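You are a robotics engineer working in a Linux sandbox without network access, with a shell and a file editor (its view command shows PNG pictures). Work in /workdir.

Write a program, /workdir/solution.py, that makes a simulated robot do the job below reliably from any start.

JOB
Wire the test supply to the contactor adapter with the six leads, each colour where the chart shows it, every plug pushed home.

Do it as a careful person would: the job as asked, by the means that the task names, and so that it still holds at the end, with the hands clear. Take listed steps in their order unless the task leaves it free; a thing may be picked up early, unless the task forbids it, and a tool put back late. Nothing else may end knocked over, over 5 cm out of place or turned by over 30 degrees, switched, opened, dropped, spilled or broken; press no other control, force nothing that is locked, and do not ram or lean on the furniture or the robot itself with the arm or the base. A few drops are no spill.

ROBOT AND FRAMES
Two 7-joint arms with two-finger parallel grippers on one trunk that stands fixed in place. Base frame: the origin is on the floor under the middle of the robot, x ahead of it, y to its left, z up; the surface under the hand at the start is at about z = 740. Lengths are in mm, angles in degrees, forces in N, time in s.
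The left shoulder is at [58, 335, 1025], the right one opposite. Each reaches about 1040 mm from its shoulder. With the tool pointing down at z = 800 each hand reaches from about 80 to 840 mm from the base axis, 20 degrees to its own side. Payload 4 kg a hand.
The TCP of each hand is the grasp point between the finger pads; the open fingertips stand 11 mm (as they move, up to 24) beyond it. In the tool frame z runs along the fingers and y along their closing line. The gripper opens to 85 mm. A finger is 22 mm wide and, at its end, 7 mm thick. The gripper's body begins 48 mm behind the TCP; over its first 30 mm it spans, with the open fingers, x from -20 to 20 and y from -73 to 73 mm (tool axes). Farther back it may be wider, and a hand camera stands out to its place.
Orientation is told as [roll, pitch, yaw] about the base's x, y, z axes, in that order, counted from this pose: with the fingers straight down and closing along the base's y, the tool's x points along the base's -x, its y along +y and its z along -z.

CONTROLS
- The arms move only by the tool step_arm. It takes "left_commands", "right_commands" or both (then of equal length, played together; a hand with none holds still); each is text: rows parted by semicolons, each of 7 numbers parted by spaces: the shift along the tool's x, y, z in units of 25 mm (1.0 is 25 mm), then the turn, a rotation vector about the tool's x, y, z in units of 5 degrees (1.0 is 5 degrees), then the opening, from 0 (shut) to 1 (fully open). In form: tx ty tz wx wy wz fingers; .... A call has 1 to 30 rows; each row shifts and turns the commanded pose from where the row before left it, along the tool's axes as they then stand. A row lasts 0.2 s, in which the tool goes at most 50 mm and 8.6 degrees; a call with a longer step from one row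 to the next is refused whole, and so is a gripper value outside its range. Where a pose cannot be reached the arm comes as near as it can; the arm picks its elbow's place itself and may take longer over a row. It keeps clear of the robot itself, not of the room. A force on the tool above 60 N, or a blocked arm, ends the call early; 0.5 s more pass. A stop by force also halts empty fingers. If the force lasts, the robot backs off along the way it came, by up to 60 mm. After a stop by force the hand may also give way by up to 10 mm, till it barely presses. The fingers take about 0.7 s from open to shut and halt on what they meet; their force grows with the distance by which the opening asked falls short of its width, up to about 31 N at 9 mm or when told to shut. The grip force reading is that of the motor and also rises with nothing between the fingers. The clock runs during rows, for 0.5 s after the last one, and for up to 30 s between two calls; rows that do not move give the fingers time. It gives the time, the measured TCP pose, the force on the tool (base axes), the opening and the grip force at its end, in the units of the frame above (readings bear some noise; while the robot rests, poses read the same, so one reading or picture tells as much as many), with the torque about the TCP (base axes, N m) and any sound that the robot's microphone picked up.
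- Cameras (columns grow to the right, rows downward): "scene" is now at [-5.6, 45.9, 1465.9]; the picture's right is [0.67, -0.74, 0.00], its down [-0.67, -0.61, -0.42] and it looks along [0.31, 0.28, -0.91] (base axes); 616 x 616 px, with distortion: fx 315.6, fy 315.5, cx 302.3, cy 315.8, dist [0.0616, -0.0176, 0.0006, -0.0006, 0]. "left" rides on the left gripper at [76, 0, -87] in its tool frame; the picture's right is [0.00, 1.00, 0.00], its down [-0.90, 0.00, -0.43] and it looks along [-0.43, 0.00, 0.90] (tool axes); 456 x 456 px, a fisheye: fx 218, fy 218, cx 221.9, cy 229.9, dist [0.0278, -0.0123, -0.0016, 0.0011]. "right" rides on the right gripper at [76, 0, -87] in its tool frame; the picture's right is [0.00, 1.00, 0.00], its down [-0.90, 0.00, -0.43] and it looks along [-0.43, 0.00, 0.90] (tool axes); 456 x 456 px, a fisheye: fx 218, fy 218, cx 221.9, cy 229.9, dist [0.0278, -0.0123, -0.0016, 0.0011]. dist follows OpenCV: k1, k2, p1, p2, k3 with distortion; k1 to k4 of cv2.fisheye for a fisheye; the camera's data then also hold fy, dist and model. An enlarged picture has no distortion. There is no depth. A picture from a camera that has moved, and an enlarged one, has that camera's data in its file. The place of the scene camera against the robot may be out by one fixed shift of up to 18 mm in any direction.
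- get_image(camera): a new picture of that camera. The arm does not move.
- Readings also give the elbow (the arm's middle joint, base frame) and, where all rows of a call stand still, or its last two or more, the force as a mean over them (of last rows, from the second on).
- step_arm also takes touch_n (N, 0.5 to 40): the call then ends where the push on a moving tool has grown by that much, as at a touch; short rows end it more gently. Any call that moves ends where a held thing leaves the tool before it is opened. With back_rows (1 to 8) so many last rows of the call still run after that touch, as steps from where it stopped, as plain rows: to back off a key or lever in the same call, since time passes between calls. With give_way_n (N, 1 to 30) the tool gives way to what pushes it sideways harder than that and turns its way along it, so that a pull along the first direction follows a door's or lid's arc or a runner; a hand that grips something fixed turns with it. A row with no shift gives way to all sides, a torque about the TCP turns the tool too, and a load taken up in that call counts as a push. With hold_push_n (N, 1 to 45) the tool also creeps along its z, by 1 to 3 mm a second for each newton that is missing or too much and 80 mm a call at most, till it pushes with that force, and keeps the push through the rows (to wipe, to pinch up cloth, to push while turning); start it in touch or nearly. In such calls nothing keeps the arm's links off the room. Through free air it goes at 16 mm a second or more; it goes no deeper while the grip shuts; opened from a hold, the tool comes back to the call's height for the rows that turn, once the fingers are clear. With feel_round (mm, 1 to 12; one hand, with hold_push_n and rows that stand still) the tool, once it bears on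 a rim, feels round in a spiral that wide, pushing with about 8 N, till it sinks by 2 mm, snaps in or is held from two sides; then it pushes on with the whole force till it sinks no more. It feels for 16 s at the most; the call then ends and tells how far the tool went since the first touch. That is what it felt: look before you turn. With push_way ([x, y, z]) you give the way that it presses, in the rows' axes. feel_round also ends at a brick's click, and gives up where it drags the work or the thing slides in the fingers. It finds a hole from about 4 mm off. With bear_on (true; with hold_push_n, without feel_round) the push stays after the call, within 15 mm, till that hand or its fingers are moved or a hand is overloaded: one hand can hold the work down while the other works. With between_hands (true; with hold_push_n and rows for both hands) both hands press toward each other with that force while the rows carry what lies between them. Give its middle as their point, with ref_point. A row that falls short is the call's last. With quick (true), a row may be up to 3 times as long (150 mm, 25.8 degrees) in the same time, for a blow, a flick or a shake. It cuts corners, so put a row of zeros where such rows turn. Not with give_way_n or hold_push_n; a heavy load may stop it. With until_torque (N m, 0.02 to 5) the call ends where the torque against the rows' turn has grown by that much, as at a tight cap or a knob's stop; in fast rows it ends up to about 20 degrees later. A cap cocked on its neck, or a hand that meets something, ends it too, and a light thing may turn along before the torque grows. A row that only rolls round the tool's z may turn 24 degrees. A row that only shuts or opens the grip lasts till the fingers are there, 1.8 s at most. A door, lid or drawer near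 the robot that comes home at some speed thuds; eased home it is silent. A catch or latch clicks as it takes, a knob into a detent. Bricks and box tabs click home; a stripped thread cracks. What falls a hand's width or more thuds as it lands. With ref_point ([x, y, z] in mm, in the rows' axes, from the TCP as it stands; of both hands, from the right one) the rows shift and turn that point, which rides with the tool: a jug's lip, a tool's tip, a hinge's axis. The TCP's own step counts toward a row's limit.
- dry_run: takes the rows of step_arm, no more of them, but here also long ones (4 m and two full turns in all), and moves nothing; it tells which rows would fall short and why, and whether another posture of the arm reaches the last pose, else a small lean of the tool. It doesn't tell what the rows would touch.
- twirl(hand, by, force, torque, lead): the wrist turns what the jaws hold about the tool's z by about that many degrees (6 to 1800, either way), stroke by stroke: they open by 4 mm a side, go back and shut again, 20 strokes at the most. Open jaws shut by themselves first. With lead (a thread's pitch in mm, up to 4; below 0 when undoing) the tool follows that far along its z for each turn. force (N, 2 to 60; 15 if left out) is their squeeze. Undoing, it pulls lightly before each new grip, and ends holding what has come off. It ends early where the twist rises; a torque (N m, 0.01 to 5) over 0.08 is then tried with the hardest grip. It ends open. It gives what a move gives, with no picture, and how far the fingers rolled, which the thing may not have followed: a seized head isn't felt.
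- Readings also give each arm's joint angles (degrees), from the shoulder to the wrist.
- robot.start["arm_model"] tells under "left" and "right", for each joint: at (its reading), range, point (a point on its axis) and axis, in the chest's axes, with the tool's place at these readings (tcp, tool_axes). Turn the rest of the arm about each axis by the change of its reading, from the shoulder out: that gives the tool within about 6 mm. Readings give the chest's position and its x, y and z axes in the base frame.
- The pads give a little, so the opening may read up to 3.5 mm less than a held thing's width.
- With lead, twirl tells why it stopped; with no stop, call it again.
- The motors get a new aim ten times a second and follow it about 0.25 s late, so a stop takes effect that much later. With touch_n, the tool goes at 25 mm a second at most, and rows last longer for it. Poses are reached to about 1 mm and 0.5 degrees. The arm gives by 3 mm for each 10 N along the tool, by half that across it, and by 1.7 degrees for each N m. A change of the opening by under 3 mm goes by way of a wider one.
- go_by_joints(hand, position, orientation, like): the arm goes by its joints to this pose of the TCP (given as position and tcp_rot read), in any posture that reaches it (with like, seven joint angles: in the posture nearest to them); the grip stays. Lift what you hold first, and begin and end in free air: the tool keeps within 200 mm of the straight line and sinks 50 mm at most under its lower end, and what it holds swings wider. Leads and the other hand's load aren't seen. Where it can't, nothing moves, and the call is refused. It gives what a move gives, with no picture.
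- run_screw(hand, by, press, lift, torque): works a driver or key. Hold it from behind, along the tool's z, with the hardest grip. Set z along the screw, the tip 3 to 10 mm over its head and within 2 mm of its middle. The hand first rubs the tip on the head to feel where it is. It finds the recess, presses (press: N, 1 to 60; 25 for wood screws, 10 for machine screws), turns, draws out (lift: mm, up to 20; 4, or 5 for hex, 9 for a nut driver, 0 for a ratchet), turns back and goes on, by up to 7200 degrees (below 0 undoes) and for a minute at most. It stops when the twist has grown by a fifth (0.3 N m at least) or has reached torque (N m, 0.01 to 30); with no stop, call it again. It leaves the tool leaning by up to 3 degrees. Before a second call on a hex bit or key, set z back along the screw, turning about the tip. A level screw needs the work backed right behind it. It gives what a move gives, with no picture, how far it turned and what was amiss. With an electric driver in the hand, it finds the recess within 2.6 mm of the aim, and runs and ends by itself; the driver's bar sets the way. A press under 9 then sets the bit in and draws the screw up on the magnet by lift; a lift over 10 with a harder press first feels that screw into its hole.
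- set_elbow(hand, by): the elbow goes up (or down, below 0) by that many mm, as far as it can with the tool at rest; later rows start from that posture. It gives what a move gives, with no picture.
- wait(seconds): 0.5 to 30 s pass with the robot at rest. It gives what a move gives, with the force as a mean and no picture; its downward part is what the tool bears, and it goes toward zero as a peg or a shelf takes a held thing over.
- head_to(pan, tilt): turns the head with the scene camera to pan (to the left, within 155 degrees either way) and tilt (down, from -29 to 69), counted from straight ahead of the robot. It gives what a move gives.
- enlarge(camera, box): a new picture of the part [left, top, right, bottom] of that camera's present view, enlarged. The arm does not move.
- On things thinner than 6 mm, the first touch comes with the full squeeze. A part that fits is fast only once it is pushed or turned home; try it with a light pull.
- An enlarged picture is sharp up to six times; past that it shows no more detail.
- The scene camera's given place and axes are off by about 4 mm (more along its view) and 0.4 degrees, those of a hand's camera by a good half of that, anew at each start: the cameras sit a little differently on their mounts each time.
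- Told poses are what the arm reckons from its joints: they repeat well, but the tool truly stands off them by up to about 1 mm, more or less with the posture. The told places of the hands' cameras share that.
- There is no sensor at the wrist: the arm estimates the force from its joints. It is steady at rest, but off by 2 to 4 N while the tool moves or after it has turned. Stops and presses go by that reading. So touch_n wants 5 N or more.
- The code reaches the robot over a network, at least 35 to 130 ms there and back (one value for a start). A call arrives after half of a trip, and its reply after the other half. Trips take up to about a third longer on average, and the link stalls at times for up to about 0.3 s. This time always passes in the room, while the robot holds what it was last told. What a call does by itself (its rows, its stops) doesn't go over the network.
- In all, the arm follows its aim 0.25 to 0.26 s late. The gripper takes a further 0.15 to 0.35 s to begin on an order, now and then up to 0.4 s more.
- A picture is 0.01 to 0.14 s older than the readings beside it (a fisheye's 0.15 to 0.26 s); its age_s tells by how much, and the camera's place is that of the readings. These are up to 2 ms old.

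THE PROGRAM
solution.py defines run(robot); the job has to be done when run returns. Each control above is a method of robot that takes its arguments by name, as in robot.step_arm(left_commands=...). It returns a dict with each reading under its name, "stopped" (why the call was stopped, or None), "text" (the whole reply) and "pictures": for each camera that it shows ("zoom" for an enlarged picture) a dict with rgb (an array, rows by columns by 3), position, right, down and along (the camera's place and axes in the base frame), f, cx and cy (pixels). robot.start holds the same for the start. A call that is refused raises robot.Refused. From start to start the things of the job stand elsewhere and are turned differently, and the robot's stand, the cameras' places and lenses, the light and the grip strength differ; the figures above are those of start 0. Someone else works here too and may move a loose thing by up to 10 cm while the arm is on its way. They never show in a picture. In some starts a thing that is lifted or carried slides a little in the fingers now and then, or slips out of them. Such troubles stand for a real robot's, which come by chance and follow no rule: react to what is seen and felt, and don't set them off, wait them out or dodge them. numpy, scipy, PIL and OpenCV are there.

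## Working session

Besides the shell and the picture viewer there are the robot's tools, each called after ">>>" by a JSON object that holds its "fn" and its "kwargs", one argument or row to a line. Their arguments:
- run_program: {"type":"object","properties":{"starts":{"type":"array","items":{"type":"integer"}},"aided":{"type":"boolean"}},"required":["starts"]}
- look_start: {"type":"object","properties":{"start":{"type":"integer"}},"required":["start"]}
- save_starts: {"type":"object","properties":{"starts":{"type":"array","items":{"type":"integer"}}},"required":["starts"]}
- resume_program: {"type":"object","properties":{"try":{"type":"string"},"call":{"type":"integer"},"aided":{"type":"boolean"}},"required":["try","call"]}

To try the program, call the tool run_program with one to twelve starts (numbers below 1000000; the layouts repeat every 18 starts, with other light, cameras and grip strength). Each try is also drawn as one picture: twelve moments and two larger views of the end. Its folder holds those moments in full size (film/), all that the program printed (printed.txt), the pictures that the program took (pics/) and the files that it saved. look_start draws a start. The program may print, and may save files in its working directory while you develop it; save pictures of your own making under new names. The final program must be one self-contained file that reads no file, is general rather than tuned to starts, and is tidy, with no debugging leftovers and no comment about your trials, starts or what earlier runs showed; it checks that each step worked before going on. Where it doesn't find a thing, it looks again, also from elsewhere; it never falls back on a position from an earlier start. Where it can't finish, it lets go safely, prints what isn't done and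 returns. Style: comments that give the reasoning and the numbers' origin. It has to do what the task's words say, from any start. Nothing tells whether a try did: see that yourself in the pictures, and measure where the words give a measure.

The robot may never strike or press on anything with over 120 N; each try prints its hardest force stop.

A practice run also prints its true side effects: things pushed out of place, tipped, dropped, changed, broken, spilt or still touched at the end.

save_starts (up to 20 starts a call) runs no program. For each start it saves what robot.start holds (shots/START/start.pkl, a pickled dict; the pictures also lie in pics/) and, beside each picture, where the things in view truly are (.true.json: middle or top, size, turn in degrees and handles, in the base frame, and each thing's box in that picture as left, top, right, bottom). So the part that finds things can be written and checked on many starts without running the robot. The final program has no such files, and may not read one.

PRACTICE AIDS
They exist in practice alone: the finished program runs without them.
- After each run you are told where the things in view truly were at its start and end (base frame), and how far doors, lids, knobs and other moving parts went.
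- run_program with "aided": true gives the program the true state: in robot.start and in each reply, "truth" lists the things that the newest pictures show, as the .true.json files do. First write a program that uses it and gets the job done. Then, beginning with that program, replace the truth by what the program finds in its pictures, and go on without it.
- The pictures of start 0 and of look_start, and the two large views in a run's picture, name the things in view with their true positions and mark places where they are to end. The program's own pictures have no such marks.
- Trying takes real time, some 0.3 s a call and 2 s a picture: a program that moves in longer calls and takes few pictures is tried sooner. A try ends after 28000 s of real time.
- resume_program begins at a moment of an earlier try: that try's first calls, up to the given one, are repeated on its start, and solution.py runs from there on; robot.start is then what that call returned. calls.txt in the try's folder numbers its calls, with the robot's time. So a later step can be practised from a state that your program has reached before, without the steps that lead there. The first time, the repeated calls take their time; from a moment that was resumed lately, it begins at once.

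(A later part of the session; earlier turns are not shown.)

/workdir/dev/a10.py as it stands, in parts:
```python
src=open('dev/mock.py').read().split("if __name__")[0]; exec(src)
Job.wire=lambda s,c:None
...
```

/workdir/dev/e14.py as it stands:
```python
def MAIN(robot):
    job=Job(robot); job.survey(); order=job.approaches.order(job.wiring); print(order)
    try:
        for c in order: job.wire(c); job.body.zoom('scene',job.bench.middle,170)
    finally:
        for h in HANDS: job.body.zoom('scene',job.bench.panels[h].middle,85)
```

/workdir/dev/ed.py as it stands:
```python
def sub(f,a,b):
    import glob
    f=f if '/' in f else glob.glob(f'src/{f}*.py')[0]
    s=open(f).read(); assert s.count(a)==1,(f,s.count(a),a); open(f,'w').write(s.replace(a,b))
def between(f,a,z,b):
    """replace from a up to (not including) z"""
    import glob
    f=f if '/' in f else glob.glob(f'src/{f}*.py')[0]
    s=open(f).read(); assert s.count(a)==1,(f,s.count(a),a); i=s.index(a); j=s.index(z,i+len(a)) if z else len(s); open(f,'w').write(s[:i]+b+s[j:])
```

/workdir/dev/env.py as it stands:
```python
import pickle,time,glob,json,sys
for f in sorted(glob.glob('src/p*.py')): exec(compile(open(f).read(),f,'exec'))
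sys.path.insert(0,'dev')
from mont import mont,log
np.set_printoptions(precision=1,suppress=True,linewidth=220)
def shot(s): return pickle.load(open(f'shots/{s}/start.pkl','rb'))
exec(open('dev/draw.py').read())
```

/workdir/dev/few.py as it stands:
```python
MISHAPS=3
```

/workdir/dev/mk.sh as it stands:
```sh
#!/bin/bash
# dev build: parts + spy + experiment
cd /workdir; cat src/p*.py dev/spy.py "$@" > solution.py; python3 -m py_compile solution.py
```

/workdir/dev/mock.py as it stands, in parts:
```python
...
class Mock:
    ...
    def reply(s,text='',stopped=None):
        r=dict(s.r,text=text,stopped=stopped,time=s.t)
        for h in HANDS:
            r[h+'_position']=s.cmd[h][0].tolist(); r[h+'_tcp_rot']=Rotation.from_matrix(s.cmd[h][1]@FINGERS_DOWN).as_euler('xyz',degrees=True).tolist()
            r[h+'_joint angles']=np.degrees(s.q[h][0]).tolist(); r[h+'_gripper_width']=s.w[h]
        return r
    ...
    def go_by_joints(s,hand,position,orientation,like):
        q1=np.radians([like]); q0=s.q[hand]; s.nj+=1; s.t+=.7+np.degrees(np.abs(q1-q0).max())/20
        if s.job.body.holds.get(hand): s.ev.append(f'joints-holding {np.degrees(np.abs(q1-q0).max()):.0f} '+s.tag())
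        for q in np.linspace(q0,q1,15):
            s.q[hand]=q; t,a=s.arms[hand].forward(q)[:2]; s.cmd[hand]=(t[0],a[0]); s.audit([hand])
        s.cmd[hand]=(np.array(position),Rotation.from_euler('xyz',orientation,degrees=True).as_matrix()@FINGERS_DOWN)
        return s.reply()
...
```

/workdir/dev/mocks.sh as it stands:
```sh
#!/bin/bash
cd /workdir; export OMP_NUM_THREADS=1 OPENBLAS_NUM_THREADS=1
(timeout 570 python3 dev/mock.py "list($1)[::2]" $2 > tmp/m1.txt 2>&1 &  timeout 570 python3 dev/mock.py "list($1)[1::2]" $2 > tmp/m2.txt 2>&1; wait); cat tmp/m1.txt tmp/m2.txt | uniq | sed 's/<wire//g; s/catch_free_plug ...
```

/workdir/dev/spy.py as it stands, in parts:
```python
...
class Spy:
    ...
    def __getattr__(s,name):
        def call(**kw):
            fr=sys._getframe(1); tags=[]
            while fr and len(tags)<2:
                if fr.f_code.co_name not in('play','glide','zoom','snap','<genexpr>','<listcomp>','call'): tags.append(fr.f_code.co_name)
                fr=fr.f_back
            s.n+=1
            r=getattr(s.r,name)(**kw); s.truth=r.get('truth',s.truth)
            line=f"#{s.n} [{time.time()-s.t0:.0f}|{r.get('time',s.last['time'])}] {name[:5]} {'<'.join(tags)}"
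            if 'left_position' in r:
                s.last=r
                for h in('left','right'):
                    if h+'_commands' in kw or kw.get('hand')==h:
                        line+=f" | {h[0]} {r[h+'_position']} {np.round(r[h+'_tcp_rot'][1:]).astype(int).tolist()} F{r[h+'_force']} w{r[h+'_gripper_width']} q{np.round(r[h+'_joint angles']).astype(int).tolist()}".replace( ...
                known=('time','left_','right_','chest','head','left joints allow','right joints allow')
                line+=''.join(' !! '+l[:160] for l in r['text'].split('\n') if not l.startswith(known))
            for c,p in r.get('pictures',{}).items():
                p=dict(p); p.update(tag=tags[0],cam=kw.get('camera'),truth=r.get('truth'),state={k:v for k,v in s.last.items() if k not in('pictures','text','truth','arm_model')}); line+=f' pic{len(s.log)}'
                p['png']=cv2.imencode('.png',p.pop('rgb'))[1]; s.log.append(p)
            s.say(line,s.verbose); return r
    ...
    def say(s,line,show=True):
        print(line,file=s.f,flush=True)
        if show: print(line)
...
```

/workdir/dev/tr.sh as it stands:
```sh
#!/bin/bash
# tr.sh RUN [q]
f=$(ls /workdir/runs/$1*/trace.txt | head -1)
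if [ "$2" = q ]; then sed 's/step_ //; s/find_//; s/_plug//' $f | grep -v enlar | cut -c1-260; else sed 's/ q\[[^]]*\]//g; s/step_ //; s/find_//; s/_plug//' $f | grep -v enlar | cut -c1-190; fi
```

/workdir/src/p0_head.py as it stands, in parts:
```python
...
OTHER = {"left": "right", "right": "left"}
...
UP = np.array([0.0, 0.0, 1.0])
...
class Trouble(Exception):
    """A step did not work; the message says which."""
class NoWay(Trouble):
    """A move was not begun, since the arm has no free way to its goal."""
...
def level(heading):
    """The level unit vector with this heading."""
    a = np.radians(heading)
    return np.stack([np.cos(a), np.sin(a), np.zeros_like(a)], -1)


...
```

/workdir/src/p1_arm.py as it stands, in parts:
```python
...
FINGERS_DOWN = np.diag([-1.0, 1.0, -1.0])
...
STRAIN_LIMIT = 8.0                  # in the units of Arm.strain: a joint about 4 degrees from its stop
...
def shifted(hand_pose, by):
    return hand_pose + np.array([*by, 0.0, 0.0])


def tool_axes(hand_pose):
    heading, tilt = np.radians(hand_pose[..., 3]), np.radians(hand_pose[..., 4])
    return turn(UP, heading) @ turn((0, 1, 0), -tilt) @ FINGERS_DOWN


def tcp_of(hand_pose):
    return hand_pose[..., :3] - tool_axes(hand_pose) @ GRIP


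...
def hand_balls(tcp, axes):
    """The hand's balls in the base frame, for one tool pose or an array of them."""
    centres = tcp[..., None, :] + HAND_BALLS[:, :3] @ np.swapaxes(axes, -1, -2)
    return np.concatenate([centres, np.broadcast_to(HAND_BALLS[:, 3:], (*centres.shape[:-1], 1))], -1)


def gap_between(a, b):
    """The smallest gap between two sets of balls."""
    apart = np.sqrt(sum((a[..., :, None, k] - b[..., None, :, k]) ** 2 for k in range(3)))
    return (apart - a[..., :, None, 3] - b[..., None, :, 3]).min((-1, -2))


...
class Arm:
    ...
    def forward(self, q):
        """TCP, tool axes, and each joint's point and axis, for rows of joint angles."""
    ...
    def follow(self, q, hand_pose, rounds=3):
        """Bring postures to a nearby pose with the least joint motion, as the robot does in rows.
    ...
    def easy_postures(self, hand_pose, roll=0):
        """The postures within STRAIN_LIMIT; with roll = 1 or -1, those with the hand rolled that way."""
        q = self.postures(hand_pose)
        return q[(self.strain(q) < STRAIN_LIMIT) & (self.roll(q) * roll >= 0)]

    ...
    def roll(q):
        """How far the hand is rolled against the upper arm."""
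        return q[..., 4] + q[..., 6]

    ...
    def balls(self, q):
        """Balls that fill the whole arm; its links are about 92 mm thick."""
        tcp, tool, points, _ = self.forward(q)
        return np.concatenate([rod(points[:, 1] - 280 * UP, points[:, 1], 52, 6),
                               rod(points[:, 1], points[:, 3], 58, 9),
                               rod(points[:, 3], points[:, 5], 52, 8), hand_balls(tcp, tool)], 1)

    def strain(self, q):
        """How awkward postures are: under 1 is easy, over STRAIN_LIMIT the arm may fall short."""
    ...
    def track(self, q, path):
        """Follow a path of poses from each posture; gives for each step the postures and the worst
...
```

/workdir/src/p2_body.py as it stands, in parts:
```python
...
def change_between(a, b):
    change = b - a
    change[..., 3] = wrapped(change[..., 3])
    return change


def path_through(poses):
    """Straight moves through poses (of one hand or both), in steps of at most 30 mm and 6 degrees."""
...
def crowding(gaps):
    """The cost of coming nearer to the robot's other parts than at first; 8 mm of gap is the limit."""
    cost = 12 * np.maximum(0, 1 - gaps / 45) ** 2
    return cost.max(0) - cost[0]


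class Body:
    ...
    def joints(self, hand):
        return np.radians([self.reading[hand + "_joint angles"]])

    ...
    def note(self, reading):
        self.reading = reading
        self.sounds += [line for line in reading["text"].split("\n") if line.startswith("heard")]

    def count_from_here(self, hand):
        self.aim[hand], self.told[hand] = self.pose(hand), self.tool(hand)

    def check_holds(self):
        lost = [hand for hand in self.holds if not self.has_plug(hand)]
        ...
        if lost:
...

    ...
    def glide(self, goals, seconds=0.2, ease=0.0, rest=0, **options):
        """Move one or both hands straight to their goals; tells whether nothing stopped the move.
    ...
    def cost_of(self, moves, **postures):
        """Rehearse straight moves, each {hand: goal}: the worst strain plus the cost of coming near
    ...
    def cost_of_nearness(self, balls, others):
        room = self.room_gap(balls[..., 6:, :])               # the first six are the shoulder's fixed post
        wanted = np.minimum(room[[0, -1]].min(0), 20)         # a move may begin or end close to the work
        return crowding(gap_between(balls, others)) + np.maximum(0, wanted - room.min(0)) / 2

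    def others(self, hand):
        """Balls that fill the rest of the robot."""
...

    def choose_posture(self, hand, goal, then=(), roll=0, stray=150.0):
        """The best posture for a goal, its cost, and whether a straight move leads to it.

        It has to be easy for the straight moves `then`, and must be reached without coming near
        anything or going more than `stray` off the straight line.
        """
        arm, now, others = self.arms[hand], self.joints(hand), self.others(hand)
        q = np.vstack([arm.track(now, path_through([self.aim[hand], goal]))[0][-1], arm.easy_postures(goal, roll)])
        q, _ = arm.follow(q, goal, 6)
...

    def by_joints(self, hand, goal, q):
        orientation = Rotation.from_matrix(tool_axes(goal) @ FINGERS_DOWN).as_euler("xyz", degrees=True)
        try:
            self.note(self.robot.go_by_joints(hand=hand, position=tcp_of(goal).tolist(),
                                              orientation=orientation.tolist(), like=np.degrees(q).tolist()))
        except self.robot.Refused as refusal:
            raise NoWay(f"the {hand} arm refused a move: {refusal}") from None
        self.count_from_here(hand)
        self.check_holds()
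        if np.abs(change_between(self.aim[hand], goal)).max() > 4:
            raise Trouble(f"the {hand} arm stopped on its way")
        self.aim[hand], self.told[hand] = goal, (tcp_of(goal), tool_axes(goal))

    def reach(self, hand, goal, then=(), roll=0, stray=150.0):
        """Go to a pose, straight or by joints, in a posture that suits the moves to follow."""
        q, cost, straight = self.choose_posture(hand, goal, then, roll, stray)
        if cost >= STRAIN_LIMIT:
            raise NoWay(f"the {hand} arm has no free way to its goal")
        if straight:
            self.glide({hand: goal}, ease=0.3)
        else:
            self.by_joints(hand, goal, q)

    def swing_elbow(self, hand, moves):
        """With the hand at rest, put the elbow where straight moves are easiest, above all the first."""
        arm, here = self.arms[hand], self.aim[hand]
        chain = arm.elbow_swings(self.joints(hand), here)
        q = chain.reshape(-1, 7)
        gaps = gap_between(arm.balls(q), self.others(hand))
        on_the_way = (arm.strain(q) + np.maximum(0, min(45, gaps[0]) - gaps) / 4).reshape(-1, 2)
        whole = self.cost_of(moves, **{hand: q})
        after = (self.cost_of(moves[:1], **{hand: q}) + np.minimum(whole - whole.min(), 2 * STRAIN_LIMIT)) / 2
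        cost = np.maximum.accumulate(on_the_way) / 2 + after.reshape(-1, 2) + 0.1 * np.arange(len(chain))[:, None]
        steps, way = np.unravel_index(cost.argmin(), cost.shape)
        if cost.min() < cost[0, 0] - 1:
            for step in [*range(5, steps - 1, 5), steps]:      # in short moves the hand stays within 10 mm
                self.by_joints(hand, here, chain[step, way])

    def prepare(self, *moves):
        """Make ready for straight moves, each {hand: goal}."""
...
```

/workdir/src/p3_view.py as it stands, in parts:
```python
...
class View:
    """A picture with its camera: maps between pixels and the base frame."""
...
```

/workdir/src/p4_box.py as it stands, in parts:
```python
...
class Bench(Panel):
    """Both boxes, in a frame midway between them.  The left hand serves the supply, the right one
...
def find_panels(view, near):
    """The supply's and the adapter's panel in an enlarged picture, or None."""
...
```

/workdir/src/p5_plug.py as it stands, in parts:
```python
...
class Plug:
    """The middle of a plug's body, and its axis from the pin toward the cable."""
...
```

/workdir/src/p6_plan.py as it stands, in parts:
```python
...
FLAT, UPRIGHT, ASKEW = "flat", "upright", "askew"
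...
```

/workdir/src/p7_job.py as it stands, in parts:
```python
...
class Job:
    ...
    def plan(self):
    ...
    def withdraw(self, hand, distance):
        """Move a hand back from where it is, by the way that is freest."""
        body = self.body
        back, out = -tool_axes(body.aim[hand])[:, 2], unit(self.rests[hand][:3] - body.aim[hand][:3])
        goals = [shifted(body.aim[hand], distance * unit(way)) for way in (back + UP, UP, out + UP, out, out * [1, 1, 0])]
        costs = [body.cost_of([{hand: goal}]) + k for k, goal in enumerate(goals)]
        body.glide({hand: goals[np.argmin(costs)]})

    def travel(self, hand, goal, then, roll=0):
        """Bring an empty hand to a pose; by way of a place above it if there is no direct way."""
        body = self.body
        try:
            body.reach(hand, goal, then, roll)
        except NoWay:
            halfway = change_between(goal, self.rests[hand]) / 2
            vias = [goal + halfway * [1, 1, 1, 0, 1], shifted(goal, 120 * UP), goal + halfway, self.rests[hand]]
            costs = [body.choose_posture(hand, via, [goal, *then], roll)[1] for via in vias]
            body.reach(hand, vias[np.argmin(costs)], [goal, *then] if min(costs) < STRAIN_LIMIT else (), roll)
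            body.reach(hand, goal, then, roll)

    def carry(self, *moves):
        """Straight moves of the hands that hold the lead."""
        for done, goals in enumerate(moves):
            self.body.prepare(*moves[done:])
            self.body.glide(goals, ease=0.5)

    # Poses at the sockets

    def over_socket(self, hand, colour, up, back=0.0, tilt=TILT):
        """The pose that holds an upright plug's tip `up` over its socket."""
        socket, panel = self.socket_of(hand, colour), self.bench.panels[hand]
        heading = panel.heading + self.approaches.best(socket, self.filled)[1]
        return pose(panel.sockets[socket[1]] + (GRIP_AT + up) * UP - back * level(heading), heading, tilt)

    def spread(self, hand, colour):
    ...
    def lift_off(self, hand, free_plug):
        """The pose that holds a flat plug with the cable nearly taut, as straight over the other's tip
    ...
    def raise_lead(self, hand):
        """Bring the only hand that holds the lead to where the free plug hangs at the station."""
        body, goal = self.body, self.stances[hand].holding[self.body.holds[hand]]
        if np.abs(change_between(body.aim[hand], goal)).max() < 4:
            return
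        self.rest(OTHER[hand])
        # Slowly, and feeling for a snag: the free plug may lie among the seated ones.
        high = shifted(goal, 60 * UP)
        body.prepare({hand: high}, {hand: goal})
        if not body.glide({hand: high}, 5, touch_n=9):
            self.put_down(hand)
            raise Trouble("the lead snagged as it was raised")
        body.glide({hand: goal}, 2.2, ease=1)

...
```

```bash
cd /workdir && cat > dev/a15.py <<'E'
__name__='x'
exec(open('dev/mock.py').read())
m=Mock(2); j=Job(m); m.job=j
L=log(19); P=find_panels(View(L[0]),np.array([700,-120,785.])); j.bench=Bench(P); j.wiring={'left':['brown','black','grey','blue','green','red'],'right':['brown','grey','black','green','blue','red']}; j.plan()
b=j.body
def put(h,q):
    m.q[h]=np.radians([q]); t,a=m.arms[h].forward(m.q[h])[:2]; m.cmd[h]=(t[0],a[0]); b.note(m.reply()); b.count_from_here(h)
put('right',[17,20,5,118,-2,42,-78]); put('left',[-8,7,-10,74,1,99,-1])
start=j.lift_off('right',Plug([445.4,-231.7,746.5],level(112.))); print(start,j.stances['right'].holding[FLAT],j.station)
q,c,s=b.choose_posture('right',start,[shifted(start,90*UP)],1,70); print(np.degrees(q),c,s)
arm=b.arms['right']
for Q in (q,np.radians([-52,16,-108,120,49,67,81])):
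    way=np.linspace(b.joints('right')[0],Q,8); print(arm.forward(way)[0].T, arm.forward(way)[2][:,3].T, gap_between(arm.balls(way),b.others('right')))
print(np.degrees(arm.easy_postures(start,1)),arm.strain(arm.easy_postures(start,1)))
print(np.degrees([arm.low,arm.high]))
for tilt in (0,10,20,30):
    g=start.copy(); g[4]=tilt; print(tilt,b.cost_of([{'right':g}]),b.cost_of([{'right':g},{'right':shifted(g,90*UP)},{'right':j.stances['right'].holding[FLAT]}]))
    tr,st=arm.track(b.joints('right'),path_through([b.aim['right'],g,shifted(g,90*UP),j.stances['right'].holding[FLAT]])); print(np.degrees(tr[::6,0]).round(),st[::6,0])
E
python3 dev/a15.py
```

```text
[ 389.8 -232.  1031.5  -22.9   30. ] [ 550.7  -24.1 1117.   -22.9   30. ] [617.9 -52.5 812. ]
[ -83.1    7.6 -126.9  119.5   40.    58.8   94.1] 0.09659561255687214 False
[[ 406.5  390.5  380.6  375.6  374.2  375.5  378.7  383.3]
 [-250.3 -239.6 -233.3 -231.  -231.4 -232.6 -232.5 -229.3]
 [ 877.3  890.9  911.7  936.6  963.3  990.6 1017.6 1043.6]] [[ 199.6  190.2  172.2  148.2  121.2   94.1   69.8   50.6]
 [-293.1 -329.5 -359.6 -381.6 -394.4 -398.  -393.5 -382.3]
 [1420.1 1425.  1429.4 1433.2 1436.4 1439.  1441.  1442.6]] [214.3 238.8 242.4 241.8 240.9 239.8 216.9 188.1]
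[[ 406.5  380.4  362.5  353.4  352.6  358.6  369.1  381.1]
 [-250.3 -238.2 -231.7 -229.2 -228.7 -228.4 -226.3 -221. ]
 [ 877.3  882.7  894.7  911.9  933.9  961.2  994.8 1035.5]] [[ 199.6  198.3  192.7  183.1  170.2  154.3  136.4  116.9]
 [-293.1 -318.3 -342.5 -364.9 -384.8 -401.8 -415.4 -425.3]
 [1420.1 1422.1 1424.  1425.8 1427.4 1428.8 1430.  1431. ]] [214.3 234.  242.7 242.4 242.  241.4 234.1 198.5]
[[ -31.3   40.4 -119.5  120.2   59.9  100.    58.4]
 [ -36.9   34.1 -117.1  120.2   57.7   91.8   63.4]
 [ -43.1   27.6 -115.5  120.2   54.8   83.8   68.7]
 [ -50.6   21.1 -115.3  120.2   51.    76.1   74.6]
 [ -61.2   14.7 -118.5  120.2   46.3   68.9   81.3]
 [ -81.6    8.7 -131.6  120.2   40.4   62.3   89. ]
 [ 166.9    8.7  131.6  120.2   24.3   51.9  108.3]
 [ 146.4   14.7  118.5  120.2   14.    48.7  120.2]
 [ 135.8   21.1  115.3  120.2    2.6   47.3  133. ]
 [ 128.4   27.6  115.5  120.2   -8.9   47.8  146. ]
 [ 122.2   34.1  117.1  120.2  -19.7   50.2  158.4]] [0.6 0.5 0.3 0.2 0.1 0.  5.5 0.1 0.2 1.2 4. ]
[[-175. -126. -175.    2. -175. -117. -175.]
 [ 175.  126.  175.  145.  175.  117.  175.]]
0 3.934521158696833 806.9869252873902
[[  17.   20.    5.  118.   -2.   42.  -78.]
 [  25.   15.   13.  115.   -4.   51. -112.]
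 [  31.   11.   20.  111.   -4.   59. -148.]
 [  67.   12.   62.  107.  -11.   68. -175.]
 [  81.   35.  108.   98.  -33.   94. -175.]
 [  75.   57.  128.   80.  -57.  113. -175.]] [0.  0.  0.  3.4 3.9 9.6]
10 48.632614703598605 803.2272316662408
[[  17.   20.    5.  118.   -2.   42.  -78.]
 [  22.   14.   12.  116.   -7.   49. -108.]
 [  28.    8.   18.  115.   -6.   54. -145.]
 [  98.    9.   92.  114.  -10.   59. -175.]
 [  94.   38.  119.  104.  -33.   85. -175.]
 [  80.   58.  130.   85.  -56.  108. -175.]] [ 0.   0.   0.1 32.  32.  32. ]
20 129.30673017596166 1769.9385192639102
[[  17.   20.    5.  118.   -2.   42.  -78.]
 [  19.   14.   12.  117.  -10.   48. -104.]
 [  25.    5.   16.  119.   -9.   48. -141.]
 [ -63.   -9.  -70.  117.  -12.   50. -175.]
 [ -81.  -42.  -57.  108.  -36.   77. -175.]
 [ -99.  -60.  -49.   86.  -57.  102. -175.]] [ 0.   0.   0.4 72.1 77.5 85. ]
30 138.3853107058676 464.1677231212243
[[  17.   20.    5.  118.   -2.   42.  -78.]
 [  16.   14.   10.  118.  -13.   47.  -98.]
 [  20.    3.   14.  123.  -15.   43. -130.]
 [ -31.   -8.  -42.  125.   -8.   39. -175.]
 [ -73.  -48.  -55.  119.  -40.   63. -175.]
 [ -90.  -58.  -49.   95.  -51.   90. -175.]
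 [-113.  -76.  -32.   78.  -87.  117. -175.]] [  0.    0.    0.7  16.2  87.1 112.8 368.6]
```

```bash
cd /workdir && python3 - <<'E'
exec(open('dev/ed.py').read())
between('p2','    def choose_posture(','    def by_joints(','''    def ways_to(self, hand, goal, then=(), roll=0, stray=150.0):
        """Ways to a goal, the best first: (cost, posture there, straight moves or None for "by joints").

        The posture has to be easy for the straight moves `then`, and must be reached without coming
        near anything or going more than `stray` off the straight line.
        """
        arm, here, now, others = self.arms[hand], self.aim[hand], self.joints(hand), self.others(hand)
        halfway = here + change_between(here, goal) / 2
        routes = [[goal], [halfway + [0, 0, 0, 180, 0], goal]]       # the hand may turn either way round
        q = np.vstack([arm.track(now, path_through([here, *route]))[0][-1] for route in routes]
                      + [arm.easy_postures(goal, roll)])
        routes += [None] * (len(q) - 2)
        q, _ = arm.follow(q, goal, 6)
        trail, strain = arm.track(q, path_through([goal, *then]))
        cost, effort = strain[-1] + STRAIN_LIMIT * (arm.roll(q) * roll < 0), 0.8 + 0.3 * np.abs(q - now).max(1)
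        effort[:2] = 0, 1.2
        line = np.linspace(tcp_of(here), tcp_of(goal), 20)
        left, checked = set(range(len(q))), set()
        while left:          # clearances take long to reckon, so only those of the best so far are
            i = min(left, key=lambda k: cost[k] + effort[k] + 100 * (cost[k] >= STRAIN_LIMIT))
            if i in checked:
                left.remove(i)
                yield cost[i], q[i], routes[i]
                continue
            checked.add(i)
            if routes[i]:
                cost[i] = max(cost[i], self.cost_of([{hand: p} for p in routes[i]]))
            else:
                way = np.linspace(now[0], q[i], 20)
                cost[i] += (self.cost_of_nearness(arm.balls(way), others)
                            + max(0, np.linalg.norm(arm.forward(way)[0] - line, axis=1).max() - stray) / 5)
            cost[i] += crowding(gap_between(arm.balls(trail[:, i]), others))

''')
between('p2','    def by_joints(','    def swing_elbow(','''    def by_joints(self, hand, goal, q):
        """Tells whether the robot took the move on."""
        orientation = Rotation.from_matrix(tool_axes(goal) @ FINGERS_DOWN).as_euler("xyz", degrees=True)
        try:
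            self.note(self.robot.go_by_joints(hand=hand, position=tcp_of(goal).tolist(),
                                              orientation=orientation.tolist(), like=np.degrees(q).tolist()))
        except self.robot.Refused:
            return False
        self.count_from_here(hand)
        self.check_holds()
        if np.abs(change_between(self.aim[hand], goal)).max() > 4:
            raise Trouble(f"the {hand} arm stopped on its way")
        self.aim[hand], self.told[hand] = goal, (tcp_of(goal), tool_axes(goal))
        return True

    def reach(self, hand, goal, then=(), roll=0, stray=150.0):
        """Go to a pose, straight or by joints, in a posture that suits the moves to follow."""
        for cost, q, route in self.ways_to(hand, goal, then, roll, stray):
            if cost >= STRAIN_LIMIT:
                break
            if all(self.glide({hand: p}, ease=0.3) for p in route) if route else self.by_joints(hand, goal, q):
                return
        raise NoWay(f"the {hand} arm has no free way to its goal")

''')
sub('p7','body.choose_posture(hand, via, [goal, *then], roll)[1]','next(body.ways_to(hand, via, [goal, *then], roll))[0]')
sub('p7','''        body.prepare({hand: high}, {hand: goal})
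        if not body.glide''','''        try:
            body.prepare({hand: high}, {hand: goal})
        except NoWay:
            body.reach(hand, high, [goal], self.approaches.rolls[hand], stray=70)
        if not body.glide''')
sub('dev/spy.py','''            r=getattr(s.r,name)(**kw); s.truth''','''            try: r=getattr(s.r,name)(**kw)
            except s.Refused as e:
                s.n-=1; s.say(f'   REFUSED {name} {tags} { {k:np.round(v).tolist() if isinstance(v,list) else str(v)[:50] for k,v in kw.items()} } {e}',True); raise
            s.truth''')
E
dev/mocks.sh "range(18)" 1
```

```text
0 18s cpu, sim 506, joints 14, pics 95 blac brow grey red gree blue [-110. -100.] [(-70, -70), (30, 30)] [-1, 1]
2 21s cpu, sim 479, joints 10, pics 95 blac grey red brow gree blue [-110.   -0.] [(-30, -30), (20, 20)] [-1, 1]
4 17s cpu, sim 480, joints 11, pics 93 blac grey brow red gree blue [-110.   -0.] [(-30, -30), (20, 20)] [-1, 1]
6 16s cpu, sim 487, joints 11, pics 95 blac grey red brow gree blue [-110.   -0.] [(-40, -40), (20, 20)] [-1, 1]
8 15s cpu, sim 485, joints 11, pics 95 blac grey brow red gree blue [-110.   -0.] [(-30, -30), (20, 20)] [-1, 1]
10 16s cpu, sim 481, joints 10, pics 93 blac grey brow red gree blue [-110.   -0.] [(-40, -40), (20, 20)] [-1, 1]
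12 15s cpu, sim 478, joints 13, pics 93 blac grey brow red gree blue [-110.   -0.] [(-30, -30), (20, 20)] [-1, 1]
14 20s cpu, sim 518, joints 19, pics 95 blac grey brow red gree blue [-110.   -0.] [(-20, -20), (20, 20)] [1, 1]
     {-span: (-319.1, carry<take_anew:blue)}
black lead: the arms have no free way to their goals
  FAIL the black lead could not be wired
16 12s cpu, sim 69, joints 3, pics 9 blac grey brow red gree blue [-110.   -0.] [(-20, -20), (20, 20)] [1, 1]
     {-strain: (-6.1, carry<take_anew:black), -span: (-313.6, carry<take_anew:black)}
     NOWAY travel<cfp:black left from [ 380.4  443.  1170.   198.6    0. ] to [418.3  14.  847.  -20.   40. ] q[-51.   6. -35.  76.   3.  99.  -3.] static [0.1 0. ] tracked 0.02486919329326817 straight 19.9 strain [19.9]
     NOPREP carry<take_anew:black 47 left [396.7  89.8 962.  -20.   22. ]>[ 384.5   26.3 1098.   -20.    18. ] q[-20.  22. -78. 118.  48.  48. 115.] [0.2] right [396.7 -83.8 962.   20.   22. ]>[435.2  -1.8 812.   20.   40. ] q[-103.   -9. -136.  118.   -1.   34.  166.] [47.]
1 21s cpu, sim 479, joints 13, pics 95 blac grey brow red gree blue [-110.  -50.] [(-20, -20), (30, 30)] [-1, 1]
     {room: (-25.6, withdraw<rest<connect:black)}
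3 20s cpu, sim 507, joints 16, pics 95 blac brow grey red gree blue [-110.  -50.] [(-70, -70), (30, 30)] [-1, 1]
     {-strain: (-7.8, withdraw<rest<connect:grey)}
5 19s cpu, sim 493, joints 14, pics 95 blac grey red brow gree blue [-110.   -0.] [(-30, -30), (20, 20)] [-1, 1]
     {-span: (-316.6, carry<take_anew:red)}
7 15s cpu, sim 477, joints 11, pics 93 blac grey red brow gree blue [-110.   -0.] [(-30, -30), (20, 20)] [-1, 1]
9 16s cpu, sim 480, joints 12, pics 95 blac grey brow red gree blue [-110.   -0.] [(-40, -40), (20, 20)] [-1, 1]
     {room: (-9.0, withdraw<rest<connect:grey)}
11 20s cpu, sim 541, joints 19, pics 95 blac grey brow gree blue red [-110.   -0.] [(-20, -20), (20, 20)] [1, 1]
13 20s cpu, sim 532, joints 16, pics 95 blac grey brow gree blue red [-110.   -0.] [(-20, -20), (20, 20)] [1, 1]
15 15s cpu, sim 488, joints 9, pics 93 blac grey red brow gree blue [-110.   -0.] [(-30, -30), (20, 20)] [-1, 1]
     {-span: (-315.1, carry<take_anew:red)}
17 17s cpu, sim 496, joints 6, pics 93 blac grey red brow gree blue [-110.   -0.] [(-20, -20), (30, 30)] [-1, 1]
     {arms: (18.6, travel<cfp:red)}
```

```bash
cd /workdir && python3 - <<'E'
exec(open('dev/ed.py').read())
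sub('p2','''        wanted = np.minimum(room[[0, -1]].min(0), 20)         # a move may begin or end close to the work
''','''        wanted = np.minimum(room[0], room[-1].clip(2, 20))    # a move may begin or end close to the work
''')
sub('p7','''        costs = [body.cost_of([{hand: goal}]) + k for k, goal in enumerate(goals)]
''','''        gaps = [body.room_gap(hand_balls(tcp_of(goal), tool_axes(goal))) for goal in goals]
        costs = [body.cost_of([{hand: goal}]) + k + max(0, 25 - gaps[k]) for k, goal in enumerate(goals)]
''')
between('p7','    def carry(self','    # Poses at the sockets','''    def carry(self, *moves):
        """Straight moves of both hands while they hold the lead."""
        body = self.body
        for done, goals in enumerate(moves):
            try:
                body.prepare(*moves[done:])
                body.glide(goals, ease=0.5)
            except NoWay:        # then one after the other, first the hand whose move slackens the lead
                for hand in sorted(goals, key=lambda h: np.linalg.norm((goals[h] - body.aim[OTHER[h]])[:3])):
                    body.reach(hand, goals[hand], (), self.approaches.rolls[hand], stray=50)

''')
E
dev/mocks.sh "range(18)" 1 | grep -v "cpu, sim"; dev/mocks.sh "range(18)" 2 | grep -v "cpu, sim"; dev/mk.sh dev/full.py dev/few.py dev/e14.py
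```

```text
     {-span: (-319.1, carry<take_anew:blue)}
black lead: the right arm has no free way to its goal
  FAIL the black lead could not be wired
     {-strain: (-6.1, carry<take_anew:black), -span: (-313.6, carry<take_anew:black)}
     NOWAY travel<cfp:black left from [ 380.4  443.  1170.   198.6    0. ] to [418.3  14.  847.  -20.   40. ] q[-51.   6. -35.  76.   3.  99.  -3.] static [0.1 0. ] tracked 0.02486919329326817 straight 19.9 strain [19.9]
     NOPREP carry<take_anew:black 47 left [396.7  89.8 962.  -20.   22. ]>[ 384.5   26.3 1098.   -20.    18. ] q[-20.  22. -78. 118.  48.  48. 115.] [0.2] right [396.7 -83.8 962.   20.   22. ]>[435.2  -1.8 812.   20.   40. ] q[-103.   -9. -136.  118.   -1.   34.  166.] [47.]
     {arms: (24.1, withdraw<rest<connect:black)}
     {-strain: (-7.8, withdraw<rest<connect:grey)}
     {-span: (-316.6, carry<take_anew:red)}
     {arms: (21.6, withdraw<rest<connect:grey)}
     {-span: (-315.1, carry<take_anew:red)}
     {arms: (18.6, travel<cfp:red)}
     {-strain: (-6.6, withdraw<rest<connect:grey), -span: (-313.8, carry<take_anew:brown)}
     {-span: (-318.7, carry<take_anew:red)}
     {-span: (-318.7, carry<take_anew:red)}
     {-span: (-316.7, carry<take_anew:red)}
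     {-span: (-318.7, carry<take_anew:grey)}
grey lead: the left arm has no free way to its goal
     {-strain: (-24.9, withdraw<rest<connect:grey)}
     NOWAY rest<connect:grey left from [496.1 329.3 901.3   4.   40. ] to [ 290.5  700.  1170.  -122.3    0. ] q[  58.   25.   72.  143. -121.   27.  -65.] static [0.1] tracked 0.1088507278557518 straight 9.0 strain [9.]
     NOWAY rest<connect:grey left from [463.3 388.4 944.1   4.   40. ] to [ 290.5  700.  1170.  -122.3    0. ] q[  62.    2.   79.  143. -108.   10.  -63.] static [0.1] tracked 0.1088507278557518 straight 19.0 strain [19.]
     {arms: (23.3, travel<cfp:green), -span: (-315.1, carry<take_anew:grey)}
     {-span: (-315.1, carry<take_anew:grey)}
     {arms: (22.3, travel<cfp:red), -strain: (-6.4, pick_up:black), mast: (20.2, pick_up:black), -span: (-318.6, carry<take_anew:grey)}
     {arms: (16.7, travel<cfp:green)}
```

>>> {"fn": "run_program", "kwargs": {
  "starts": [2],
  "aided": true
}}

```text
start 2: the program ran to its end; ended at 289 s after 151 calls; force stops 0; side effects: none; picture: runs/020_start2/film.png
truly, at the start (base frame, mm): red lead middle [703.0, 245.0, 743.0]; red plug middle [779.0, 166.0, 746.0], turned -148.0 degrees; red plug middle [742.0, 143.0, 746.0], turned -148.0 degrees; grey lead middle [564.0, 126.0, 743.0]; grey plug middle [671.0, 103.0, 746.0], turned -114.0 degrees; grey plug middle [654.0, 63.0, 746.0], turned -114.0 degrees; green lead middle [545.0, 51.0, 743.0]; green plug middle [639.0, -6.0, 746.0], turned -133.0 degrees; green plug middle [609.0, -38.0, 746.0], turned -133.0 degrees; brown lead middle [462.0, 2.0, 743.0]; brown plug middle [554.0, -58.0, 746.0], turned -134.0 degrees; brown plug middle [523.0, -89.0, 746.0], turned -134.0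 degrees; blue lead middle [400.0, -52.0, 743.0]; blue plug middle [486.0, -120.0, 746.0], turned -139.0 degrees; blue plug middle [453.0, -148.0, 746.0], turned -139.0 degrees; black lead middle [388.0, -142.0, 743.0]
truly, at the end (base frame, mm): red lead middle [703.0, 245.0, 743.0]; red plug middle [779.0, 166.0, 746.0], turned -148.0 degrees; red plug middle [742.0, 143.0, 746.0], turned -148.0 degrees; grey lead middle [668.0, -41.0, 764.0]; grey plug middle [605.0, -54.0, 746.0], turned 41.0 degrees; grey plug middle [574.0, -33.0, 747.0], turned -147.0 degrees; green lead middle [554.0, 57.0, 743.0]; green plug middle [659.0, 19.0, 746.0], turned -123.0 degrees; green plug middle [629.0, -23.0, 746.0], turned -121.0 degrees; brown lead middle [462.0, 2.0, 743.0]; brown plug middle [554.0, -58.0, 746.0], turned -134.0 degrees; brown plug middle [523.0, -89.0, 746.0], turned -134.0 degrees; blue lead middle [400.0, -52.0, 743.0]; blue plug middle [486.0, -120.0, 746.0], turned -139.0 degrees; blue plug middle [453.0, -148.0, 746.0], turned -139.0 degrees; black lead middle [713.0, -193.0, 876.0]
#5 ('black', 'grey', 'brown', 'red', 'green', 'blue')
#80    REFUSED go_by_joints ['by_joints', 'reach'] {'hand': 'left', 'position': [656.0, 127.0, 1044.0], 'orientation': [0.0, -30.0, -73.0], 'like': [13.0, 36.0, 15.0, 65.0, -39.0, 73.0, -99.0]} it found no way there; nothing moved
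#80    REFUSED go_by_joints ['by_joints', 'reach'] {'hand': 'left', 'position': [656.0, 127.0, 1044.0], 'orientation': [0.0, -30.0, -73.0], 'like': [6.0, 35.0, -0.0, 65.0, -29.0, 70.0, -105.0]} it found no way there; nothing moved
#93 grey lead: the free grey plug does not hang at the station
#116 grey lead: the free grey plug does not hang at the station
#147 grey lead: the free grey plug does not hang at the station
#149 Traceback (most recent call last):
  File "solution.py", line 1759, in run
    try: MAIN(spy)
         ~~~~^^^^^
  File "solution.py", line 1768, in MAIN
    for c in order: job.wire(c); job.body.zoom('scene',job.bench.middle,170)
                    ~~~~~~~~^^^
  File "solution.py", line 1757, in wire
    spy.say(f'===== {c}',False); _wire(s,c); spy.save()
                                 ~~~~~^^^^^
  File "solution.py", line 1686, in wire
    raise Trouble(f"the {colour} lead could not be wired")
<run_path>.Trouble: the grey lead could not be wired
```

```bash
cd /workdir && dev/tr.sh 020 | sed -n '/===== grey/,$p' | head -75; python3 dev/mont.py 20 "range(23,43)" 5 300
```

```text
===== grey
      lyings grey [677.6 108.6 746.5] hd 156 cl 0.05 off [8.5 4.8 0.5]; [659.9  67.9 746.5] hd 156 cl 0.04 off [7.7 4.1 0.5]
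#73 [307|127.4] reach<travel | l [678.5,108.1,895.2] [0,156] F[-2.3,-0.3,-1.1] w23.2
      lyings grey [669.7 103.7 746.5] hd 158 cl 0.01 off [0.5 0.  0.5]; [651.9  63.4 746.5] hd 159 cl 0.02 off [-0.3 -0.3  0.5]
#75 [312|129.9] reach<travel | l [670.5,103.9,809.8] [0,158] F[-1.4,0.2,-1.1] w23.2
      lyings grey [669.1 103.2 746.5] hd 156 cl 0.04 off [-0.1 -0.6  0.5]; [651.1  63.  746.5] hd 156 cl 0.05 off [-1.  -0.8  0.5]
#77 [317|131.8] pick_up<wire | l [668.5,102.8,782.8] [0,156] F[-1.7,-0.3,-0.8] w23.2
#78 [319|133.2] pick_up<wire | l [668.7,103.0,766.2] [0,156] F[2.2,-1.0,-0.5] w23.2
#79 [321|134.5] set_fingers<grip | l [668.8,103.0,766.6] [0,156] F[1.8,-0.6,-0.4] w12.4
#80 [325|136.3] nudge<pick_up | l [668.7,103.5,876.7] [0,156] F[-0.2,0.4,0.3] w12.4
   REFUSED go_by_joints ['by_joints', 'reach'] {'hand': 'left', 'position': [656.0, 127.0, 1044.0], 'orientation': [0.0, -30.0, -73.0], 'like': [13.0, 36.0, 15.0, 65.0, -39.0, 73.0, -99.0]} 
>>>    REFUSED go_by_joints ['by_joints', 'reach'] {'hand': 'left', 'position': [656.0, 127.0, 1044.0], 'orientation': [0.0, -30.0, -73.0], 'like': [13.0, 36.0, 15.0, 65.0, -39.0, 73.0, -99.
   REFUSED go_by_joints ['by_joints', 'reach'] {'hand': 'left', 'position': [656.0, 127.0, 1044.0], 'orientation': [0.0, -30.0, -73.0], 'like': [6.0, 35.0, -0.0, 65.0, -29.0, 70.0, -105.0]} 
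>>>    REFUSED go_by_joints ['by_joints', 'reach'] {'hand': 'left', 'position': [656.0, 127.0, 1044.0], 'orientation': [0.0, -30.0, -73.0], 'like': [6.0, 35.0, -0.0, 65.0, -29.0, 70.0, -105.
#81 [344|142.3] go_by by_joints<reach | l [656.3,127.1,1043.3] [-30,-73] F[0.5,0.1,0.0] w12.4
#82 [357|146.5] nudge<pick_up | l [656.1,126.9,1132.9] [-30,-73] F[0.3,0.4,-1.1] w12.4
#83 [367|150.4] pick_up<wire | l [594.0,23.7,1128.5] [-30,-73] F[0.0,1.9,-0.1] w12.4
#84 [370|151.6] set_fingers<catch_free | r [336.8,-567.5,1183.9] [0,140] F[-1.9,-1.2,-0.3] w54.8
#85 [383|157.6] go_by by_joints<reach | r [580.0,-36.6,857.5] [-40,-23] F[1.1,-3.0,-2.5] w54.8
      hanging grey [632.  -95.5 819. ] ax [0.1  0.14 0.98] merit 0.19 vs expected [ 14.2 -42.9  16. ] off [  87.8 -133.8    0. ]
      hanging grey [600.3 -77.3 878.4] ax [-0.08 -0.18  0.98] merit 0.25 vs expected [-17.5 -24.7  75.4] off [  56.4 -114.9   59.4]
#88 [399|161.6] withdraw<rest | r [558.0,-27.1,924.0] [-40,-23] F[1.3,-3.0,-3.4] w54.8
#89 [413|166.6] go_by by_joints<reach | r [336.3,-567.6,1183.8] [0,140] F[-0.3,-0.7,-1.7] w54.8
#90 [419|168.4] reach<put_down | l [600.1,5.0,965.5] [0,-73] F[2.3,0.4,0.5] w12.4
#91 [426|170.7] put_down<catch | l [599.9,4.6,795.2] [0,-73] F[2.4,1.4,0.2] w12.4
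#92 [430|171.9] set_fingers<let_go | l [599.9,4.6,796.0] [0,-73] F[1.9,0.5,1.1] w40.4
#93 [433|173.7] nudge<put_down | l [599.6,5.0,926.0] [0,-73] F[2.1,1.1,-0.1] w40.4
>>> grey lead: the free grey plug does not hang at the station
#94 [439|178.0] reach<rest | l [419.3,330.2,1183.5] [0,179] F[-0.5,-0.8,0.9] w40.4
      lyings grey [636.5  -1.2 746.5] hd -86 cl 0.55 off [ 9.4  3.8 -1.5]; [609.5   9.4 746.5] hd -63 cl 0.39 off [11.6  4.2 -4.5]
#96 [451|184.4] reach<travel | l [609.4,9.5,895.6] [0,-64] F[2.1,1.6,0.9] w23.2
      lyings grey [629.2  -6.7 746.5] hd -91 cl 0.24 off [ 2.3 -1.7 -1.5]; [599.9   3.6 746.5] hd -79 cl 0.19 off [ 2.5 -1.5 -4.5]
#98 [458|187.0] reach<travel | l [599.7,3.0,810.9] [0,-79] F[1.6,-0.8,0.5] w23.2
      lyings grey [599.2   2.3 746.5] hd -81 cl 0.20 off [ 1.8 -2.8 -4.5]
#100 [462|188.8] pick_up<wire | l [599.2,2.8,781.0] [0,-81] F[1.4,0.8,-0.9] w23.2
#101 [465|190.2] pick_up<wire | l [599.2,3.1,765.5] [0,-81] F[-0.6,-0.4,0.6] w23.2
#102 [468|191.7] set_fingers<grip | l [599.3,2.9,765.9] [0,-81] F[-0.6,-0.3,0.8] w12.4
#103 [474|193.3] nudge<pick_up | l [598.9,2.7,876.2] [0,-81] F[0.0,-0.5,0.6] w12.4
#104 [482|195.2] reach<pick_up | l [606.1,101.5,1043.3] [-30,-73] F[1.7,0.3,-1.7] w12.4
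#105 [496|199.4] nudge<pick_up | l [606.0,101.7,1133.2] [-30,-73] F[-0.5,-0.6,-1.2] w12.4
#106 [506|203.3] pick_up<wire | l [594.1,24.6,1128.0] [-30,-73] F[1.0,0.9,0.3] w12.4
#107 [509|204.1] set_fingers<catch_free | r [336.7,-567.6,1183.8] [0,140] F[-2.0,0.9,0.1] w54.8
#108 [525|209.2] go_by by_joints<reach | r [580.1,-36.6,857.5] [-40,-23] F[3.2,-3.4,-1.0] w54.8
      hanging grey [590.4 -72.8 846.6] ax [-0.1  -0.23  0.97] merit 0.19 vs expected [-27.4 -20.2  43.6] off [  52.6 -107.3   13.7]
      hanging grey [ 646.9 -118.   839.8] ax [-0.09 -0.21  0.97] merit 0.28 vs expected [ 29.1 -65.3  36.8] off [ 116.1 -155.5    5.9]
#111 [541|212.3] withdraw<rest | r [558.0,-26.8,923.9] [-40,-23] F[1.9,-2.5,-5.3] w54.8
#112 [561|217.4] go_by by_joints<reach | r [336.6,-567.5,1184.1] [0,140] F[-1.9,-1.1,-2.1] w54.8
#113 [568|219.3] reach<put_down | l [599.7,4.8,964.9] [0,-73] F[-0.3,-1.2,-0.7] w12.4
#114 [576|221.5] put_down<catch | l [600.1,4.5,794.9] [0,-73] F[0.1,-0.3,1.9] w12.4
#115 [582|223.0] set_fingers<let_go | l [600.1,4.6,795.2] [0,-73] F[0.7,-0.9,2.1] w40.0
#116 [585|224.6] nudge<put_down | l [600.4,6.0,925.3] [0,-73] F[0.8,0.3,0.7] w40.0
>>> grey lead: the free grey plug does not hang at the station
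#117 [591|228.9] reach<rest | l [420.2,332.2,1183.3] [0,179] F[-0.1,0.4,0.7] w40.0
      lyings grey [604.3 -51.3 746.5] hd -178 cl 0.01 off [ 9.3  2.7 -2.5]; [598.8   9.6 746.5] hd -112 cl 0.40 off [12.5  2.4 -6.5]
#119 [601|234.9] reach<travel | r [604.9,-51.9,895.8] [0,-178] F[-2.3,-1.5,0.2] w22.8
      lyings grey [592.5 -54.7 746.5] hd -179 cl 0.01 off [-2.5 -0.7 -2.5]; [582.2   8.3 746.5] hd -143 cl 0.33 off [-3.2  0.5 -6.5]
#121 [607|237.3] reach<travel | r [592.5,-54.9,811.4] [0,-179] F[-1.0,0.0,0.0] w22.8
      lyings grey [589.4 -55.9 746.5] hd -179 cl 0.02 off [-5.6 -1.8 -2.5]; [578.8   8.6 746.5] hd -150 cl 0.29 off [-6.4  0.6 -6.5]
#123 [611|239.1] pick_up<wire | r [589.6,-55.6,782.2] [0,-179] F[-1.9,0.3,2.1] w22.8
#124 [613|240.6] pick_up<wire | r [589.4,-56.1,765.8] [0,-179] F[0.9,-1.4,1.4] w22.8
#125 [616|242.0] set_fingers<grip | r [589.3,-56.0,765.8] [0,-179] F[0.7,-1.4,1.9] w12.4
#126 [622|243.6] nudge<pick_up | r [589.2,-56.2,876.0] [0,-179] F[0.5,-1.4,-2.9] w12.4
#127 [645|249.8] reach<pick_up | r [531.7,56.1,1042.9] [-30,-23] F[2.0,-4.6,-4.3] w12.4
#128 [660|254.1] nudge<pick_up | r [532.0,55.5,1132.9] [-30,-23] F[0.8,-3.2,-2.8] w12.4
#129 [671|257.9] pick_up<wire | r [543.7,-20.6,1128.7] [-30,-23] F[1.9,-2.7,-3.6] w12.4
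#130 [675|259.3] set_fingers<catch_free | l [420.5,331.7,1182.8] [0,179] F[-1.1,-1.2,1.4] w55.2
#131 [684|264.2] reach<travel | l [605.3,-13.3,856.5] [-40,-73] F[-0.1,0.9,0.3] w55.2
      hanging grey [600.9 -53.2 826.6] ax [0.35 0.03 0.93] merit 0.38 vs expected [-16.9  -0.5  23.6] off [ 1.2 -1.2 -1.3]
#133 [689|266.0] catch<catch_free | l [601.6,-44.0,845.8] [-40,-73] F[0.6,-0.6,-0.1] w55.2
      hanging grey [604.1 -59.9 825. ] ax [0.3  0.05 0.95] merit 0.32 vs expected [-0. -7. -1.] off [ 4.5 -8.  -2.9]
      hanging grey [601.4 -55.3 824.4] ax [0.33 0.04 0.94] merit 0.43 vs expected [-2.7 -2.4 -1.6] off [ 1.8 -3.4 -3.5]
#136 [700|270.2] set_fingers<grip | l [601.8,-43.9,846.1] [-40,-73] F[0.2,-0.3,0.3] w12.8
      held grey [605.2 -50.9 822.7] ax [ 0.12 -0.4   0.91] merit 0.26 vs expected [ 0.6  1.6 -3.8] off [ 2.9 -7.1 -2.1]
#138 [704|271.3] carry<take_anew | l [615.4,-44.2,824.0] [-40,-73] F[0.4,0.2,2.2] w12.8 | r [544.3,-20.9,1127.2] [-30,-23] F[1.7,-2.4,-4.0] w12.4
#139 [708|272.8] set_fingers<let_go | l [615.5,-43.6,822.9] [-40,-73] F[0.3,1.3,0.1] w36.0
```

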